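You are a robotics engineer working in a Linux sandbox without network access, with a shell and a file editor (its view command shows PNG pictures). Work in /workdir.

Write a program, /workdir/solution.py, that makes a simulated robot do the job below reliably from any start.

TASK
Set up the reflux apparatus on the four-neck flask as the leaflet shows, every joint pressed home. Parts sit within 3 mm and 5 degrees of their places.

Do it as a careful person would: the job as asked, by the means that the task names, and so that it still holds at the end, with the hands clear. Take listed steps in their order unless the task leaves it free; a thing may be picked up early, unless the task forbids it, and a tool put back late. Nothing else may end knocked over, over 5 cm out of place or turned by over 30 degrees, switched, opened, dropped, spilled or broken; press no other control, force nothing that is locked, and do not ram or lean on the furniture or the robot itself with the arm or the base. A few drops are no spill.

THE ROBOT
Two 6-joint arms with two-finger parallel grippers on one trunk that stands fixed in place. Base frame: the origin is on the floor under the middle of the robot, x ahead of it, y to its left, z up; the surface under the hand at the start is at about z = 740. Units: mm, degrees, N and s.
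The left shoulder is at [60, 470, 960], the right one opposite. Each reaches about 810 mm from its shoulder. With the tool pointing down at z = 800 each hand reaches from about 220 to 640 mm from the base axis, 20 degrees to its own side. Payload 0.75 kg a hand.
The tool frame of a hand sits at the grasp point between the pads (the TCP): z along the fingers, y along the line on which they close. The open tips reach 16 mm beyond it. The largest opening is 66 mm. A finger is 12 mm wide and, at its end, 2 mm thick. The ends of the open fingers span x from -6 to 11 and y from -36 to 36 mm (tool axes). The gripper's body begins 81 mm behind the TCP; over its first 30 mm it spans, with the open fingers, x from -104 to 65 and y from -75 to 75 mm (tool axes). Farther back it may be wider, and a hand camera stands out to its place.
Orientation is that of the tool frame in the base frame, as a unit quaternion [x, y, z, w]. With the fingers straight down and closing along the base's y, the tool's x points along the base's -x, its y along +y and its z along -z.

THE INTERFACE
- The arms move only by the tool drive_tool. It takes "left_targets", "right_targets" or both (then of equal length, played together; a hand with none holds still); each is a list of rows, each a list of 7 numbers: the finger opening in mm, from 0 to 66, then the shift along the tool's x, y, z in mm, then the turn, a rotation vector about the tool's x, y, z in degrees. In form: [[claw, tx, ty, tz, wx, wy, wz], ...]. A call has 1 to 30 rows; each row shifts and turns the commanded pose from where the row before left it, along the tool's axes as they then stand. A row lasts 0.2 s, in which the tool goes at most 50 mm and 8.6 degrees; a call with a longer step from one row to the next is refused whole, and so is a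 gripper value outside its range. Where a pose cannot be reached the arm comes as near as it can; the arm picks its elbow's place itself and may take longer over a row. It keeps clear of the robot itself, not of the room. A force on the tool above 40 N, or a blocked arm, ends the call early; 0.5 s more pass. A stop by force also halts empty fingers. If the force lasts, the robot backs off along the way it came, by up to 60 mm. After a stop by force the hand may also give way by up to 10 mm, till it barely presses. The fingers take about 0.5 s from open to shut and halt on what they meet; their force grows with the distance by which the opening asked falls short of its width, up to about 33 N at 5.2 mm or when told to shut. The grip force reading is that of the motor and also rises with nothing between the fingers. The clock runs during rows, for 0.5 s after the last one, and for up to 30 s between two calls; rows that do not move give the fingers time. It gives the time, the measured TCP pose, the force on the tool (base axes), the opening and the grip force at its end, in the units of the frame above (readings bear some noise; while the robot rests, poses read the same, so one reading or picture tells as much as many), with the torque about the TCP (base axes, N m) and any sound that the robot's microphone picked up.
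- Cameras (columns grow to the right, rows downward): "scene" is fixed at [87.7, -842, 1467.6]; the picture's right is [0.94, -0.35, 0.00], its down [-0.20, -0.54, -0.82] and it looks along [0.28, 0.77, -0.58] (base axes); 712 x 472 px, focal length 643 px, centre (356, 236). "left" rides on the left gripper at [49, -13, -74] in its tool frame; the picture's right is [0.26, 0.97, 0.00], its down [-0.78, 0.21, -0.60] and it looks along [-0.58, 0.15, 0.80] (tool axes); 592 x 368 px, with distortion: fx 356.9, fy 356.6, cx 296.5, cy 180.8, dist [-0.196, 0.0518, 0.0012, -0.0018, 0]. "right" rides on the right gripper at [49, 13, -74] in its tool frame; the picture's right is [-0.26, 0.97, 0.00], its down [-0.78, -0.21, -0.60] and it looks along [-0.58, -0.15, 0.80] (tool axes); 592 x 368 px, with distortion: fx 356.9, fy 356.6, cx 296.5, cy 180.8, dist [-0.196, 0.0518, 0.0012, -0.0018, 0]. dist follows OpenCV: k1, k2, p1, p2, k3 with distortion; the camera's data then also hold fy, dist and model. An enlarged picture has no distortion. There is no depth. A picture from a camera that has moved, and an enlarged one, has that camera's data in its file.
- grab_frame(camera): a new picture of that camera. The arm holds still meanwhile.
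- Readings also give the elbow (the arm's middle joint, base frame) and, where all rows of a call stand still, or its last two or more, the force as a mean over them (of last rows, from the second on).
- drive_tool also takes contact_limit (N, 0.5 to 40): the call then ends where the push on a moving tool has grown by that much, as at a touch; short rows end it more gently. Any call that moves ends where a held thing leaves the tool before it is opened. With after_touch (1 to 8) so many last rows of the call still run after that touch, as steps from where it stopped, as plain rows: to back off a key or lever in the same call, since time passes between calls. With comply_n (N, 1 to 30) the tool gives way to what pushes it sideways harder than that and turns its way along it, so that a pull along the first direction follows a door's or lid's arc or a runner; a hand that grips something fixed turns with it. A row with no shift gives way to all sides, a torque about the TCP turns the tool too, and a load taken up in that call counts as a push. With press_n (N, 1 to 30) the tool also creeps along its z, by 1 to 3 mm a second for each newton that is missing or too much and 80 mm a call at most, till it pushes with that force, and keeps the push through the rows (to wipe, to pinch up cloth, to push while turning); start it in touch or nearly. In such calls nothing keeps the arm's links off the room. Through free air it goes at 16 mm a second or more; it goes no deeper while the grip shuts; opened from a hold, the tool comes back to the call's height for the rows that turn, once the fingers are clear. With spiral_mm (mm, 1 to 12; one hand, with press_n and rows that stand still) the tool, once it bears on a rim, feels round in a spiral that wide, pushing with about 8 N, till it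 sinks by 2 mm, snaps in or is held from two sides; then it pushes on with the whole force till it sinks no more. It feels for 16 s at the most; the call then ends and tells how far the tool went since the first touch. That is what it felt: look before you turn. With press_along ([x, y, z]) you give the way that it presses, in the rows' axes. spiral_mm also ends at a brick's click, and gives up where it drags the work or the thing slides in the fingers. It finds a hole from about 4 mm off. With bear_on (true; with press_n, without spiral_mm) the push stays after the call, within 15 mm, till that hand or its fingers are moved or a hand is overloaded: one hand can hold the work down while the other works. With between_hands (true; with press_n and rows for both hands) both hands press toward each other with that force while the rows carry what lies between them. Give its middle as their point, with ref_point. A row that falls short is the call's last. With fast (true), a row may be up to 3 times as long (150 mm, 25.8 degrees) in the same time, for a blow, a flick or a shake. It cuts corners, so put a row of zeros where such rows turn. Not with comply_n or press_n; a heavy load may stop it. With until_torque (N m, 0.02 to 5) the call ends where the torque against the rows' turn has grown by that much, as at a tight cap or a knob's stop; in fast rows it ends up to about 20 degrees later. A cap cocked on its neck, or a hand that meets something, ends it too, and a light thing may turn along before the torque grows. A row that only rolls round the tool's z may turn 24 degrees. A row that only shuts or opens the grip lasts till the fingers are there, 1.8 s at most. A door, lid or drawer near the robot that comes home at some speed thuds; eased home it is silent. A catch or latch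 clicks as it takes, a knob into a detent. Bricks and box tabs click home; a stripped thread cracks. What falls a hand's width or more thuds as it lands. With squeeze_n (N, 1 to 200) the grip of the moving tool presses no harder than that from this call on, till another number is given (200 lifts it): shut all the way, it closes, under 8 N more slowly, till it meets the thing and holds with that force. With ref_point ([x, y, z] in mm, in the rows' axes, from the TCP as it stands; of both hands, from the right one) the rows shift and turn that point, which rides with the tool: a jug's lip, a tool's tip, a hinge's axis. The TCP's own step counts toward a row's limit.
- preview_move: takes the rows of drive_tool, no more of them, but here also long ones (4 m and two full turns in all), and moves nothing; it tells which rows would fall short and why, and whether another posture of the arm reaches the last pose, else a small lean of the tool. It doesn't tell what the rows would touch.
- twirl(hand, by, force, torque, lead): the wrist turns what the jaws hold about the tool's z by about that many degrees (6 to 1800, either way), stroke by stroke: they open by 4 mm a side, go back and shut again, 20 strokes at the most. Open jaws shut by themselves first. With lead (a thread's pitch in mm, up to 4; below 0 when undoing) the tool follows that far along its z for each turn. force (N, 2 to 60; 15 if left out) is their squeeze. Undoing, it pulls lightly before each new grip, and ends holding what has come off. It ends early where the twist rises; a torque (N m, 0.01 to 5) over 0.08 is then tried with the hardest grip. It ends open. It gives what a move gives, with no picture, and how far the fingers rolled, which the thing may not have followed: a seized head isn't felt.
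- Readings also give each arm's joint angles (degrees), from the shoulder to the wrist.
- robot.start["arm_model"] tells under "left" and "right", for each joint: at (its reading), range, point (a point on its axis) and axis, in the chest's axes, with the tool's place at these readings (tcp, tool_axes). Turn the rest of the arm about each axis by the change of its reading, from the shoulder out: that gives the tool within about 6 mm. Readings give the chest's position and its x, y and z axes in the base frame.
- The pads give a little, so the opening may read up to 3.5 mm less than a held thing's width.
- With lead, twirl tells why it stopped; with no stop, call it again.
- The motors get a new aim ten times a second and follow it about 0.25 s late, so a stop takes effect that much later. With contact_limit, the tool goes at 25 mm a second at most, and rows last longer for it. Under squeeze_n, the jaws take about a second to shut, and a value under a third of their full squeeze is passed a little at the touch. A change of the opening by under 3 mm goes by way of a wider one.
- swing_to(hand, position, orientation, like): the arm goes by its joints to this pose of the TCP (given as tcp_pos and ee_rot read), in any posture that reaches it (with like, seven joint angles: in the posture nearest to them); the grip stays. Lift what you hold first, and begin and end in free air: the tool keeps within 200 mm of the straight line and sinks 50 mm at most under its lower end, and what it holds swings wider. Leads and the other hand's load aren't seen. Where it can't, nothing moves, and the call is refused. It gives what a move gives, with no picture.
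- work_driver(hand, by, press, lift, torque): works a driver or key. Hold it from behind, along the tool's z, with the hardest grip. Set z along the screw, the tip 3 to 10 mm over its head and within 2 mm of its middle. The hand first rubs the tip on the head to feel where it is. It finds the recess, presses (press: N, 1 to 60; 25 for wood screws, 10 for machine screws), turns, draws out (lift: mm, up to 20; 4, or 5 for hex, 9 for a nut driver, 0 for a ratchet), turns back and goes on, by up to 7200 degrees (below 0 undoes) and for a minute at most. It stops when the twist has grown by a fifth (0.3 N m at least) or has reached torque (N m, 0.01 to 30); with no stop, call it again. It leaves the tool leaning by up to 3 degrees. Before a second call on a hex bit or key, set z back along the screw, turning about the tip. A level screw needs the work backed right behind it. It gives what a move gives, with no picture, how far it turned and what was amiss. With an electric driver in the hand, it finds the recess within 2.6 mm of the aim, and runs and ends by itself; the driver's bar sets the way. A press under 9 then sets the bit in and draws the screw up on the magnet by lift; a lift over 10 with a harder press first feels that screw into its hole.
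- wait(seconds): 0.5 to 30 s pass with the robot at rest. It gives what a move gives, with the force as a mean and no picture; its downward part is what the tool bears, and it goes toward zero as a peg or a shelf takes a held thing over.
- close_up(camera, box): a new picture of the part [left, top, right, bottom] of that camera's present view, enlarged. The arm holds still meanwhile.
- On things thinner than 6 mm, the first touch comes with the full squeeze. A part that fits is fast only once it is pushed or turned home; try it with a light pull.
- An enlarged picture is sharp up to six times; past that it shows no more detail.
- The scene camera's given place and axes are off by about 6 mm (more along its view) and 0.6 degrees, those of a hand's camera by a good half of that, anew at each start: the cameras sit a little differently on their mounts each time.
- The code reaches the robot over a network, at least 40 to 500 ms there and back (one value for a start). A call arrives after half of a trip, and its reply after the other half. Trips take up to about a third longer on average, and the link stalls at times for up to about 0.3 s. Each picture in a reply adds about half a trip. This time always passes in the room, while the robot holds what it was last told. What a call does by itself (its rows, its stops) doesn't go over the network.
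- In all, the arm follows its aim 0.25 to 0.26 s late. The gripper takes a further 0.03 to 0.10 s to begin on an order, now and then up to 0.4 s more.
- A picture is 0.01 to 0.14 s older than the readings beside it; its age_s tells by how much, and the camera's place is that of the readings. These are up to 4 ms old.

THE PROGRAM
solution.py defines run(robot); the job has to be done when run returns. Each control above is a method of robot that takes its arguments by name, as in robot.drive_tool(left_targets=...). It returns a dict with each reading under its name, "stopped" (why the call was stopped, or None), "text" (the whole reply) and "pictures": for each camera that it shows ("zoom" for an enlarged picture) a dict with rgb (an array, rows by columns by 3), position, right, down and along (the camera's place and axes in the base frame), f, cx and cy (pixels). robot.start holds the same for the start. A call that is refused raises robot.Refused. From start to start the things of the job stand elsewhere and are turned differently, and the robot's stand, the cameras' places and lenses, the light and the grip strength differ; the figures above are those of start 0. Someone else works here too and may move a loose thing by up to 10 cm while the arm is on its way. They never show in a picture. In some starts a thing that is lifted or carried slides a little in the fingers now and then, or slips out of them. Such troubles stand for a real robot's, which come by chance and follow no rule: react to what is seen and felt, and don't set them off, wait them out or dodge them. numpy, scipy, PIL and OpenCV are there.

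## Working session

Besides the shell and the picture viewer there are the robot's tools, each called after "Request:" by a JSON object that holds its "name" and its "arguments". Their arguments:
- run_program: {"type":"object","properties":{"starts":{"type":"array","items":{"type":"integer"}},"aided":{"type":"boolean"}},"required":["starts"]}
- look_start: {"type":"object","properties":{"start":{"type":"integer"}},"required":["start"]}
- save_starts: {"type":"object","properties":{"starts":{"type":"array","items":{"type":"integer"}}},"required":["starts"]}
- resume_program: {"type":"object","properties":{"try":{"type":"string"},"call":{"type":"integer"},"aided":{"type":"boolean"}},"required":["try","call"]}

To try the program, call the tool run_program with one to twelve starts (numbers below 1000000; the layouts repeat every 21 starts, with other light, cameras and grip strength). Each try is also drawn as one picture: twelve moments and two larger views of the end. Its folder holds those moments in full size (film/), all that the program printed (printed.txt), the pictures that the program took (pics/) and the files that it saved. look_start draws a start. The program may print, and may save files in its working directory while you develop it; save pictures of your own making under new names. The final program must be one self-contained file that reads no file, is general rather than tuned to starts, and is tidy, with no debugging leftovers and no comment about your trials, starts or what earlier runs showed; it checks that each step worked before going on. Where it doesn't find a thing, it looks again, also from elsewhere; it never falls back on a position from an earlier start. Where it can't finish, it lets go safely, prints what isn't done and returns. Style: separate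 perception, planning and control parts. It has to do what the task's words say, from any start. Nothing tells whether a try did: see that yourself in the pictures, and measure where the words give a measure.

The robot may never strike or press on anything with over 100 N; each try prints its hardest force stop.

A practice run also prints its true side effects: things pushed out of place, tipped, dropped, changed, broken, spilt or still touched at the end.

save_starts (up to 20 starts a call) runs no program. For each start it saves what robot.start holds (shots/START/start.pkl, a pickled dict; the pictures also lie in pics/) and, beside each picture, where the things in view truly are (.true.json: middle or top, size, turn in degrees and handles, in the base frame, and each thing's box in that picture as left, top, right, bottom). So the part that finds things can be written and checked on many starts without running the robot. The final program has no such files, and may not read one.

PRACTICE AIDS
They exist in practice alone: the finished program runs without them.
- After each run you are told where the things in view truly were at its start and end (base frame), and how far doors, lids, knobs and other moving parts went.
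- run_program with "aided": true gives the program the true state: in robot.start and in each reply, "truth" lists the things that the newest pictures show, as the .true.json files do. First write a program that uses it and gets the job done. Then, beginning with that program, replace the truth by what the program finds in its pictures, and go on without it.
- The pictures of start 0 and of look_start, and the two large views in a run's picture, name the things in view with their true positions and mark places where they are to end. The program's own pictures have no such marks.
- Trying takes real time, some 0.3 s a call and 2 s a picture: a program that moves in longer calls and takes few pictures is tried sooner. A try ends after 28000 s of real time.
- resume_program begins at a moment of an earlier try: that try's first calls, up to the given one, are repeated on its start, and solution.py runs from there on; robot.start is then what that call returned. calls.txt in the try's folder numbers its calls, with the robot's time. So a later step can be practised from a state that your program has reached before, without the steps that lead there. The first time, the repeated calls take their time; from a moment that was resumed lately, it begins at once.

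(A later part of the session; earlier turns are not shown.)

Request:
{"name": "run_program", "arguments": {"starts": [2203,2204,2205,2206,2207,2208,2209,2210,2211,2212,2213,2214]}}

```text
start 2203: the program ran to its end; ended at 679 s after 399 calls; force stops 0; side effects: none; picture: runs/045_start2203/film.png
truly, at the start (base frame, mm): red septum middle [302.0, 41.0, 761.0], turned 87.0 degrees; thermometer adapter middle [298.0, -132.0, 785.0], turned -48.0 degrees; dropping funnel middle [581.0, 263.0, 830.0], turned 46.0 degrees; bulb condenser middle [361.0, -7.0, 846.0], turned -113.0 degrees; yellow thermometer middle [446.0, 249.0, 861.0], turned -104.0 degrees; green stopper middle [380.0, -239.0, 778.0], turned -48.0 degrees; drying tube middle [400.0, -108.0, 753.0], turned -25.0 degrees; glassware holder middle [362.0, -193.0, 759.0], turned -118.0 degrees; leaflet middle [622.0, -57.0, 873.0], turned -90.0 degrees; glassware holder middle [446.0, 249.0, 782.0], turned -104.0 degrees
truly, at the end (base frame, mm): red septum middle [353.0, 50.0, 880.0], turned 61.0 degrees; thermometer adapter middle [400.0, 0.0, 887.0], turned -65.0 degrees; dropping funnel middle [397.0, 128.0, 942.0], turned -91.0 degrees; bulb condenser middle [411.0, 50.0, 961.0], turned -90.0 degrees; yellow thermometer middle [400.0, 2.0, 882.0], turned -111.0 degrees; green stopper middle [400.0, 168.0, 1019.0], turned -99.0 degrees; drying tube middle [400.0, 50.0, 1072.0], turned -53.0 degrees; white liner middle [415.0, -590.0, 785.0], turned -90.0 degrees; liner lid middle [325.0, -590.0, 747.0], turned -90.0 degrees; red gasket middle [300.0, -710.0, 769.0], turned -90.0 degrees; reactor head middle [410.0, -710.0, 781.0], turned -90.0 degrees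; parts board middle [365.0, -710.0, 755.0], turned -90.0 degrees; glassware holder middle [362.0, -193.0, 759.0], turned -118.0 degrees
The adapter is home.
The septum is home.
The condenser is home.
The funnel is home.
The drying tube is home.
The stopper is home.
The thermometer is home.
The apparatus is set up.

start 2204: the program ran to its end; ended at 576 s after 369 calls; force stops 0; side effects: none; picture: runs/045_start2204/film.png
truly, at the start (base frame, mm): red septum middle [394.0, -219.0, 761.0], turned -45.0 degrees; thermometer adapter middle [492.0, -271.0, 769.0], turned -51.0 degrees; dropping funnel middle [472.0, 21.0, 830.0], turned 2.0 degrees; bulb condenser middle [528.0, -45.0, 847.0], turned 169.0 degrees; yellow thermometer middle [515.0, 140.0, 861.0], turned -107.0 degrees; green stopper middle [299.0, -32.0, 762.0], turned -10.0 degrees; drying tube middle [348.0, -110.0, 783.0], turned -36.0 degrees; pressure plate middle [350.0, 690.0, 751.0], turned -90.0 degrees; filter base middle [460.0, 580.0, 817.0], turned -90.0 degrees; clamp knob middle [350.0, 480.0, 754.0], turned -90.0 degrees; filter hood middle [500.0, 440.0, 784.0], turned -90.0 degrees; glassware holder middle [427.0, -323.0, 759.0], turned -98.0 degrees; leaflet middle [689.0, 580.0, 873.0], turned -90.0 degrees
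truly, at the end (base frame, mm): red septum middle [403.0, -100.0, 880.0], turned -10.0 degrees; thermometer adapter middle [450.0, -150.0, 887.0], turned -57.0 degrees; dropping funnel middle [446.0, -22.0, 942.0], turned -90.0 degrees; bulb condenser middle [460.0, -100.0, 961.0], turned -90.0 degrees; yellow thermometer middle [450.0, -148.0, 882.0], turned 161.0 degrees; green stopper middle [450.0, 18.0, 1019.0], turned 18.0 degrees; drying tube middle [450.0, -100.0, 1072.0], turned 0.0 degrees; clamp knob middle [350.0, 480.0, 754.0], turned -90.0 degrees; filter base middle [460.0, 580.0, 817.0], turned -90.0 degrees; filter hood middle [500.0, 440.0, 784.0], turned -90.0 degrees; scrap tray middle [365.0, 345.0, 754.0], turned -90.0 degrees; glassware holder middle [427.0, -323.0, 759.0], turned -98.0 degrees; liner lid middle [375.0, -740.0, 747.0], turned -90.0 degrees; white liner middle [465.0, -740.0, 785.0], turned -90.0 degrees; clogged cartridge middle [520.0, 330.0, 770.0], turned -90.0 degrees; leaflet middle [689.0, 580.0, 873.0], turned -90.0 degrees
The adapter is home.
The septum is home.
The condenser is home.
The funnel is home.
The drying tube is home.
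The stopper is home.
The thermometer is home.
The apparatus is set up.

start 2205: the program ran to its end; ended at 659 s after 414 calls; force stops 0; side effects: none; picture: runs/045_start2205/film.png
truly, at the start (base frame, mm): red septum middle [283.0, -95.0, 761.0], turned -60.0 degrees; thermometer adapter middle [430.0, -278.0, 769.0], turned -40.0 degrees; dropping funnel middle [452.0, 132.0, 830.0], turned -7.0 degrees; bulb condenser middle [316.0, 131.0, 834.0], turned 168.0 degrees; yellow thermometer middle [359.0, 70.0, 861.0], turned -89.0 degrees; green stopper middle [324.0, -160.0, 762.0], turned -53.0 degrees; drying tube middle [501.0, -217.0, 795.0], turned -82.0 degrees; glassware holder middle [359.0, 70.0, 782.0], turned -89.0 degrees; glassware holder middle [380.0, -350.0, 759.0], turned -90.0 degrees; leaflet middle [637.0, -281.0, 873.0], turned -91.0 degrees; scrap tray middle [315.0, 295.0, 754.0], turned -90.0 degrees; clogged cartridge middle [470.0, 280.0, 770.0], turned -90.0 degrees; filter hood middle [450.0, 390.0, 784.0], turned -90.0 degrees
truly, at the end (base frame, mm): red septum middle [353.0, -150.0, 880.0], turned -46.0 degrees; thermometer adapter middle [400.0, -200.0, 887.0], turned 7.0 degrees; dropping funnel middle [397.0, -72.0, 942.0], turned -92.0 degrees; bulb condenser middle [411.0, -150.0, 961.0], turned -90.0 degrees; yellow thermometer middle [400.0, -198.0, 882.0], turned -129.0 degrees; green stopper middle [400.0, -32.0, 1019.0], turned -95.0 degrees; drying tube middle [400.0, -150.0, 1072.0], turned -66.0 degrees; filter base middle [410.0, 530.0, 817.0], turned -90.0 degrees; clamp knob middle [300.0, 430.0, 754.0], turned -90.0 degrees; filter hood middle [450.0, 390.0, 784.0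], turned -90.0 degrees; pressure plate middle [300.0, 640.0, 751.0], turned -90.0 degrees; scrap tray middle [315.0, 295.0, 754.0], turned -90.0 degrees; leaflet middle [639.0, 530.0, 873.0], turned -90.0 degrees; clogged cartridge middle [470.0, 280.0, 770.0], turned -90.0 degrees; glassware holder middle [380.0, -350.0, 759.0], turned -90.0 degrees
Going over it again: the right arm was stopped: stopped in row 7 (right hand): the held thing left the tool; the commanded pose is now the measured one.
The adapter is home.
The septum is home.
Going over it again: the right arm was stopped: stopped in row 13 (right hand): the held thing left the tool; the commanded pose is now the measured one.
The condenser is home.
The funnel is home.
The drying tube is home.
The stopper is home.
The thermometer is home.
The apparatus is set up.

start 2206: the program ran to its end; ended at 787 s after 489 calls; force stops 0; side effects: none; picture: runs/045_start2206/film.png
truly, at the start (base frame, mm): red septum middle [292.0, -115.0, 761.0], turned 5.0 degrees; thermometer adapter middle [272.0, -14.0, 769.0], turned -37.0 degrees; dropping funnel middle [440.0, 72.0, 830.0], turned -136.0 degrees; yellow thermometer middle [477.0, 128.0, 861.0], turned -82.0 degrees; green stopper middle [489.0, -15.0, 774.0], turned 7.0 degrees; drying tube middle [433.0, -296.0, 783.0], turned 10.0 degrees; filter base middle [410.0, 630.0, 817.0], turned -90.0 degrees; pressure plate middle [300.0, 740.0, 751.0], turned -90.0 degrees; glassware holder middle [377.0, -237.0, 759.0], turned -94.0 degrees; filter hood middle [450.0, 490.0, 784.0], turned -90.0 degrees; leaflet middle [639.0, 630.0, 873.0], turned -90.0 degrees; leaflet middle [626.0, -170.0, 873.0], turned -91.0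 degrees; scrap tray middle [315.0, 395.0, 754.0], turned -90.0 degrees; clogged cartridge middle [470.0, 380.0, 770.0], turned -90.0 degrees
truly, at the end (base frame, mm): red septum middle [353.0, -50.0, 880.0], turned 29.0 degrees; thermometer adapter middle [400.0, -100.0, 887.0], turned -79.0 degrees; dropping funnel middle [397.0, 28.0, 942.0], turned -91.0 degrees; bulb condenser middle [410.0, -50.0, 961.0], turned -89.0 degrees; yellow thermometer middle [400.0, -98.0, 882.0], turned -175.0 degrees; green stopper middle [400.0, 68.0, 1019.0], turned 32.0 degrees; drying tube middle [400.0, -50.0, 1072.0], turned 62.0 degrees; filter hood middle [450.0, 490.0, 784.0], turned -90.0 degrees; scrap tray middle [315.0, 395.0, 754.0], turned -90.0 degrees; filter base middle [410.0, 630.0, 817.0], turned -90.0 degrees; white liner middle [415.0, -690.0, 785.0], turned -90.0 degrees; liner lid middle [325.0, -690.0, 747.0], turned -90.0 degrees; clogged cartridge middle [470.0, 380.0, 770.0], turned -90.0 degrees; red gasket middle [300.0, -810.0, 769.0], turned -90.0 degrees; glassware holder middle [377.0, -237.0, 759.0], turned -94.0 degrees; leaflet middle [639.0, 630.0, 873.0], turned -90.0 degrees
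Going over it again: the thermometer caught on its way in.
The adapter is home.
The septum is home.
The condenser is home.
The funnel is home.
The drying tube is home.
Going over it again: the stopper was not where it had been.
Going over it again: no hand gets at the stopper.
The stopper is home.
The thermometer is home.
The apparatus is set up.

start 2207: the program ran to its end; ended at 666 s after 393 calls; force stops 0; side effects: none; picture: runs/045_start2207/film.png
truly, at the start (base frame, mm): red septum middle [370.0, -130.0, 761.0], turned 121.0 degrees; thermometer adapter middle [563.0, -371.0, 751.0], turned -168.0 degrees; dropping funnel middle [431.0, -189.0, 830.0], turned -78.0 degrees; bulb condenser middle [616.0, 137.0, 834.0], turned 127.0 degrees; yellow thermometer middle [476.0, 132.0, 861.0], turned -65.0 degrees; green stopper middle [504.0, -181.0, 762.0], turned 63.0 degrees; drying tube middle [294.0, -335.0, 783.0], turned -18.0 degrees; filter base middle [460.0, 580.0, 817.0], turned -90.0 degrees; pressure plate middle [350.0, 690.0, 751.0], turned -90.0 degrees; glassware holder middle [440.0, -312.0, 759.0], turned -77.0 degrees; clamp knob middle [350.0, 480.0, 754.0], turned -90.0 degrees; filter hood middle [500.0, 440.0, 784.0], turned -90.0 degrees; leaflet middle [689.0, 580.0, 873.0], turned -90.0 degrees; leaflet middle [685.0, -189.0, 873.0], turned -91.0 degrees; scrap tray middle [365.0, 345.0, 754.0], turned -90.0 degrees; clogged cartridge middle [520.0, 330.0, 770.0], turned -90.0 degrees
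truly, at the end (base frame, mm): red septum middle [403.0, -100.0, 880.0], turned 134.0 degrees; thermometer adapter middle [450.0, -150.0, 887.0], turned 149.0 degrees; dropping funnel middle [447.0, -21.0, 942.0], turned -92.0 degrees; bulb condenser middle [460.0, -100.0, 961.0], turned -88.0 degrees; yellow thermometer middle [450.0, -148.0, 882.0], turned -109.0 degrees; green stopper middle [450.0, 18.0, 1019.0], turned 47.0 degrees; drying tube middle [450.0, -100.0, 1072.0], turned -73.0 degrees; pressure plate middle [350.0, 690.0, 751.0], turned -90.0 degrees; clamp knob middle [350.0, 480.0, 754.0], turned -90.0 degrees; filter base middle [460.0, 580.0, 817.0], turned -90.0 degrees; liner lid middle [375.0, -740.0, 747.0], turned -90.0 degrees; glassware holder middle [440.0, -312.0, 759.0], turned -77.0 degrees; white liner middle [465.0, -740.0, 785.0], turned -90.0 degrees; filter hood middle [500.0, 440.0, 784.0], turned -90.0 degrees
The adapter is home.
The septum is home.
The condenser is home.
The funnel is home.
The drying tube is home.
The stopper is home.
The thermometer is home.
The apparatus is set up.

start 2208: the program ran to its end; ended at 636 s after 361 calls; force stops 0; side effects: none; picture: runs/045_start2208/film.png
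truly, at the start (base frame, mm): red septum middle [449.0, -191.0, 761.0], turned 93.0 degrees; thermometer adapter middle [320.0, -170.0, 769.0], turned 12.0 degrees; dropping funnel middle [345.0, 193.0, 830.0], turned -90.0 degrees; bulb condenser middle [535.0, 217.0, 834.0], turned -18.0 degrees; yellow thermometer middle [516.0, 283.0, 861.0], turned -101.0 degrees; green stopper middle [294.0, 159.0, 762.0], turned 64.0 degrees; drying tube middle [421.0, -75.0, 799.0], turned 132.0 degrees; clamp knob middle [350.0, 680.0, 754.0], turned -90.0 degrees; filter base middle [460.0, 780.0, 817.0], turned -90.0 degrees; pressure plate middle [350.0, 890.0, 751.0], turned -90.0 degrees; filter hood middle [500.0, 640.0, 784.0], turned -90.0 degrees; glassware holder middle [454.0, -56.0, 759.0], turned -94.0 degrees; scrap tray middle [365.0, 545.0, 754.0], turned -90.0 degrees; clogged cartridge middle [520.0, 530.0, 770.0], turned -90.0 degrees
truly, at the end (base frame, mm): red septum middle [403.0, 100.0, 880.0], turned 96.0 degrees; thermometer adapter middle [450.0, 50.0, 887.0], turned -11.0 degrees; dropping funnel middle [446.0, 178.0, 942.0], turned -90.0 degrees; bulb condenser middle [460.0, 100.0, 961.0], turned -91.0 degrees; yellow thermometer middle [450.0, 52.0, 882.0], turned -66.0 degrees; green stopper middle [450.0, 218.0, 1019.0], turned 101.0 degrees; drying tube middle [450.0, 100.0, 1072.0], turned 160.0 degrees; liner lid middle [375.0, -540.0, 747.0], turned -90.0 degrees; white liner middle [465.0, -540.0, 785.0], turned -90.0 degrees; red gasket middle [350.0, -660.0, 769.0], turned -90.0 degrees; parts board middle [415.0, -660.0, 755.0], turned -90.0 degrees; reactor head middle [460.0, -660.0, 781.0], turned -90.0 degrees
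The adapter is home.
The septum is home.
The condenser is home.
The funnel is home.
The drying tube is home.
The stopper is home.
Going over it again: the thermometer caught on its way in.
The thermometer is home.
The apparatus is set up.

start 2209: the program ran to its end; ended at 589 s after 378 calls; force stops 0; side effects: none; picture: runs/045_start2209/film.png
truly, at the start (base frame, mm): red septum middle [407.0, -75.0, 761.0], turned 94.0 degrees; thermometer adapter middle [349.0, -247.0, 769.0], turned -124.0 degrees; dropping funnel middle [532.0, 364.0, 757.0], turned -100.0 degrees; bulb condenser middle [337.0, 73.0, 834.0], turned 124.0 degrees; yellow thermometer middle [467.0, 298.0, 861.0], turned -91.0 degrees; green stopper middle [549.0, -227.0, 762.0], turned 131.0 degrees; drying tube middle [328.0, -2.0, 783.0], turned 100.0 degrees; clogged cartridge middle [520.0, 480.0, 770.0], turned -90.0 degrees; glassware holder middle [467.0, 298.0, 782.0], turned -92.0 degrees; scrap tray middle [365.0, 495.0, 754.0], turned -90.0 degrees; filter hood middle [500.0, 590.0, 784.0], turned -90.0 degrees; glassware holder middle [388.0, -185.0, 759.0], turned -85.0 degrees; clamp knob middle [350.0, 630.0, 754.0], turned -90.0 degrees; filter base middle [460.0, 730.0, 817.0], turned -90.0 degrees
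truly, at the end (base frame, mm): red septum middle [403.0, 50.0, 880.0], turned -152.0 degrees; thermometer adapter middle [450.0, 0.0, 887.0], turned -125.0 degrees; dropping funnel middle [446.0, 129.0, 942.0], turned -91.0 degrees; bulb condenser middle [460.0, 50.0, 961.0], turned -89.0 degrees; yellow thermometer middle [450.0, 2.0, 882.0], turned -129.0 degrees; green stopper middle [450.0, 168.0, 1019.0], turned -79.0 degrees; drying tube middle [450.0, 50.0, 1072.0], turned 101.0 degrees; scrap tray middle [365.0, 495.0, 754.0], turned -90.0 degrees; clamp knob middle [350.0, 630.0, 754.0], turned -90.0 degrees; filter hood middle [500.0, 590.0, 784.0], turned -90.0 degrees; clogged cartridge middle [520.0, 480.0, 770.0], turned -90.0 degrees; filter base middle [460.0, 730.0, 817.0], turned -90.0 degrees; glassware holder middle [467.0, 298.0, 782.0], turned -92.0 degrees; glassware holder middle [388.0, -185.0, 759.0], turned -85.0 degrees
The adapter is home.
The septum is home.
The condenser is home.
The funnel is home.
The drying tube is home.
Going over it again: the stopper was not where it had been.
The stopper is home.
The thermometer is home.
The apparatus is set up.

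start 2210: the program ran to its end; ended at 595 s after 384 calls; force stops 0; side effects: none; picture: runs/045_start2210/film.png
truly, at the start (base frame, mm): red septum middle [348.0, -61.0, 761.0], turned -45.0 degrees; thermometer adapter middle [420.0, -122.0, 769.0], turned -9.0 degrees; dropping funnel middle [438.0, 102.0, 830.0], turned -26.0 degrees; bulb condenser middle [408.0, 310.0, 834.0], turned -40.0 degrees; yellow thermometer middle [482.0, 222.0, 861.0], turned -102.0 degrees; green stopper middle [423.0, -310.0, 751.0], turned -11.0 degrees; drying tube middle [351.0, -275.0, 783.0], turned -125.0 degrees; glassware holder middle [444.0, -227.0, 759.0], turned -98.0 degrees; glassware holder middle [482.0, 222.0, 782.0], turned -102.0 degrees
truly, at the end (base frame, mm): red septum middle [403.0, 0.0, 880.0], turned -31.0 degrees; thermometer adapter middle [450.0, -50.0, 887.0], turned -31.0 degrees; dropping funnel middle [446.0, 78.0, 942.0], turned -90.0 degrees; bulb condenser middle [460.0, 0.0, 961.0], turned -88.0 degrees; yellow thermometer middle [450.0, -48.0, 882.0], turned -112.0 degrees; green stopper middle [450.0, 118.0, 1019.0], turned 101.0 degrees; drying tube middle [450.0, 0.0, 1072.0], turned -54.0 degrees; clamp knob middle [350.0, 580.0, 754.0], turned -90.0 degrees; scrap tray middle [365.0, 445.0, 754.0], turned -90.0 degrees; filter hood middle [500.0, 540.0, 784.0], turned -90.0 degrees; filter base middle [460.0, 680.0, 817.0], turned -90.0 degrees; clogged cartridge middle [520.0, 430.0, 770.0], turned -90.0 degrees; pressure plate middle [350.0, 790.0, 751.0], turned -90.0 degrees
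The adapter is home.
The septum is home.
The condenser is home.
The funnel is home.
The drying tube is home.
The stopper is home.
The thermometer is home.
The apparatus is set up.

start 2211: the program ran to its end; ended at 589 s after 361 calls; force stops 0; side effects: none; picture: runs/045_start2211/film.png
truly, at the start (base frame, mm): red septum middle [497.0, -33.0, 761.0], turned -34.0 degrees; thermometer adapter middle [480.0, -116.0, 785.0], turned -21.0 degrees; dropping funnel middle [442.0, 227.0, 830.0], turned 76.0 degrees; bulb condenser middle [423.0, 8.0, 834.0], turned -18.0 degrees; yellow thermometer middle [427.0, 314.0, 861.0], turned -96.0 degrees; green stopper middle [536.0, 199.0, 762.0], turned -173.0 degrees; drying tube middle [449.0, -180.0, 783.0], turned 45.0 degrees; red gasket middle [350.0, -660.0, 769.0], turned -90.0 degrees; reactor head middle [460.0, -660.0, 781.0], turned -90.0 degrees; parts board middle [415.0, -660.0, 755.0], turned -90.0 degrees; white liner middle [465.0, -540.0, 785.0], turned -90.0 degrees; liner lid middle [375.0, -540.0, 747.0], turned -90.0 degrees; glassware holder middle [427.0, 314.0, 782.0], turned -96.0 degrees
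truly, at the end (base frame, mm): red septum middle [403.0, 100.0, 880.0], turned -15.0 degrees; thermometer adapter middle [450.0, 50.0, 887.0], turned -14.0 degrees; dropping funnel middle [446.0, 179.0, 942.0], turned -91.0 degrees; bulb condenser middle [460.0, 100.0, 961.0], turned -89.0 degrees; yellow thermometer middle [450.0, 52.0, 882.0], turned -32.0 degrees; green stopper middle [450.0, 218.0, 1019.0], turned -178.0 degrees; drying tube middle [450.0, 100.0, 1072.0], turned 62.0 degrees; scrap tray middle [365.0, 545.0, 754.0], turned -90.0 degrees; clamp knob middle [350.0, 680.0, 754.0], turned -90.0 degrees; filter hood middle [500.0, 640.0, 784.0], turned -90.0 degrees; clogged cartridge middle [520.0, 530.0, 770.0], turned -90.0 degrees; glassware holder middle [427.0, 314.0, 782.0], turned -96.0 degrees; filter base middle [460.0, 780.0, 817.0], turned -90.0 degrees
The adapter is home.
The septum is home.
The condenser is home.
The funnel is home.
The drying tube is home.
The stopper is home.
The thermometer is home.
The apparatus is set up.

start 2212: the program ran to its end; ended at 665 s after 422 calls; force stops 0; side effects: none; picture: runs/045_start2212/film.png
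truly, at the start (base frame, mm): red septum middle [303.0, -124.0, 761.0], turned -141.0 degrees; thermometer adapter middle [413.0, -297.0, 769.0], turned 180.0 degrees; dropping funnel middle [613.0, -163.0, 818.0], turned 178.0 degrees; bulb condenser middle [545.0, -121.0, 770.0], turned 140.0 degrees; yellow thermometer middle [435.0, 37.0, 861.0], turned -91.0 degrees; green stopper middle [370.0, -308.0, 762.0], turned -23.0 degrees; drying tube middle [613.0, -69.0, 783.0], turned 36.0 degrees; glassware holder middle [435.0, 37.0, 782.0], turned -91.0 degrees; scrap tray middle [365.0, 245.0, 754.0], turned -90.0 degrees; glassware holder middle [430.0, -400.0, 759.0], turned -90.0 degrees; clogged cartridge middle [520.0, 230.0, 770.0], turned -90.0 degrees; leaflet middle [691.0, -315.0, 873.0], turned -91.0 degrees
truly, at the end (base frame, mm): red septum middle [403.0, -200.0, 880.0], turned -126.0 degrees; thermometer adapter middle [450.0, -250.0, 887.0], turned 154.0 degrees; dropping funnel middle [447.0, -122.0, 942.0], turned -89.0 degrees; bulb condenser middle [460.0, -200.0, 961.0], turned -89.0 degrees; yellow thermometer middle [450.0, -248.0, 882.0], turned -128.0 degrees; green stopper middle [450.0, -82.0, 1019.0], turned -101.0 degrees; drying tube middle [450.0, -200.0, 1072.0], turned -13.0 degrees; pressure plate middle [350.0, 590.0, 751.0], turned -90.0 degrees; clamp knob middle [350.0, 380.0, 754.0], turned -90.0 degrees; filter base middle [460.0, 480.0, 817.0], turned -90.0 degrees; filter hood middle [500.0, 340.0, 784.0], turned -90.0 degrees; scrap tray middle [365.0, 245.0, 754.0], turned -90.0 degrees; leaflet middle [689.0, 480.0, 873.0], turned -90.0 degrees
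The adapter is home.
The septum is home.
The condenser is home.
The funnel is home.
The drying tube is home.
The stopper is home.
The thermometer is home.
The apparatus is set up.

start 2213: the program ran to its end; ended at 674 s after 376 calls; force stops 0; side effects: none; picture: runs/045_start2213/film.png
truly, at the start (base frame, mm): red septum middle [313.0, -222.0, 761.0], turned 22.0 degrees; thermometer adapter middle [483.0, -264.0, 769.0], turned 41.0 degrees; dropping funnel middle [372.0, 120.0, 830.0], turned -140.0 degrees; bulb condenser middle [311.0, 69.0, 850.0], turned 96.0 degrees; yellow thermometer middle [434.0, 63.0, 861.0], turned -77.0 degrees; green stopper middle [444.0, -211.0, 774.0], turned 167.0 degrees; glassware holder middle [434.0, 63.0, 782.0], turned -77.0 degrees; glassware holder middle [380.0, -350.0, 759.0], turned -90.0 degrees; scrap tray middle [315.0, 295.0, 754.0], turned -90.0 degrees; clogged cartridge middle [470.0, 280.0, 770.0], turned -90.0 degrees; leaflet middle [642.0, -245.0, 873.0], turned -88.0 degrees
truly, at the end (base frame, mm): red septum middle [353.0, -150.0, 880.0], turned 52.0 degrees; thermometer adapter middle [400.0, -200.0, 887.0], turned 23.0 degrees; dropping funnel middle [397.0, -72.0, 942.0], turned -89.0 degrees; bulb condenser middle [410.0, -150.0, 961.0], turned -89.0 degrees; yellow thermometer middle [400.0, -198.0, 882.0], turned -97.0 degrees; green stopper middle [400.0, -32.0, 1019.0], turned 129.0 degrees; drying tube middle [400.0, -150.0, 1072.0], turned -36.0 degrees; filter base middle [410.0, 530.0, 817.0], turned -90.0 degrees; clamp knob middle [300.0, 430.0, 754.0], turned -90.0 degrees; filter hood middle [450.0, 390.0, 784.0], turned -90.0 degrees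; pressure plate middle [300.0, 640.0, 751.0], turned -90.0 degrees; scrap tray middle [315.0, 295.0, 754.0], turned -90.0 degrees; leaflet middle [639.0, 530.0, 873.0], turned -90.0 degrees; clogged cartridge middle [470.0, 280.0, 770.0], turned -90.0 degrees; glassware holder middle [380.0, -350.0, 759.0], turned -90.0 degrees
The adapter is home.
The septum is home.
The condenser is home.
The funnel is home.
The drying tube is home.
The stopper is home.
The thermometer is home.
The apparatus is set up.

start 2214: the program ran to its end; ended at 644 s after 358 calls; force stops 0; side effects: none; picture: runs/045_start2214/film.png
truly, at the start (base frame, mm): red septum middle [352.0, 18.0, 761.0], turned 93.0 degrees; thermometer adapter middle [398.0, -134.0, 785.0], turned -31.0 degrees; dropping funnel middle [585.0, 300.0, 830.0], turned -76.0 degrees; bulb condenser middle [332.0, -62.0, 834.0], turned 137.0 degrees; yellow thermometer middle [528.0, 244.0, 861.0], turned -95.0 degrees; green stopper middle [445.0, 88.0, 762.0], turned 79.0 degrees; drying tube middle [419.0, -276.0, 783.0], turned 129.0 degrees; pressure plate middle [350.0, 790.0, 751.0], turned -90.0 degrees; filter base middle [460.0, 680.0, 817.0], turned -90.0 degrees; clamp knob middle [350.0, 580.0, 754.0], turned -90.0 degrees; glassware holder middle [438.0, -164.0, 759.0], turned -92.0 degrees; filter hood middle [500.0, 540.0, 784.0], turned -90.0 degrees; scrap tray middle [365.0, 445.0, 754.0], turned -90.0 degrees
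truly, at the end (base frame, mm): red septum middle [403.0, 0.0, 880.0], turned 76.0 degrees; thermometer adapter middle [450.0, -50.0, 887.0], turned -47.0 degrees; dropping funnel middle [446.0, 79.0, 942.0], turned -92.0 degrees; bulb condenser middle [461.0, 0.0, 961.0], turned -90.0 degrees; yellow thermometer middle [450.0, -48.0, 882.0], turned -149.0 degrees; green stopper middle [450.0, 118.0, 1019.0], turned 96.0 degrees; drying tube middle [450.0, 0.0, 1072.0], turned -156.0 degrees; clamp knob middle [350.0, 580.0, 754.0], turned -90.0 degrees; scrap tray middle [365.0, 445.0, 754.0], turned -90.0 degrees; filter hood middle [500.0, 540.0, 784.0], turned -90.0 degrees; clogged cartridge middle [520.0, 430.0, 770.0], turned -90.0 degrees; filter base middle [460.0, 680.0, 817.0], turned -90.0 degrees; pressure plate middle [350.0, 790.0, 751.0], turned -90.0 degrees
The adapter is home.
The septum is home.
The condenser is home.
The funnel is home.
The drying tube is home.
The stopper is home.
The thermometer is home.
The apparatus is set up.
```

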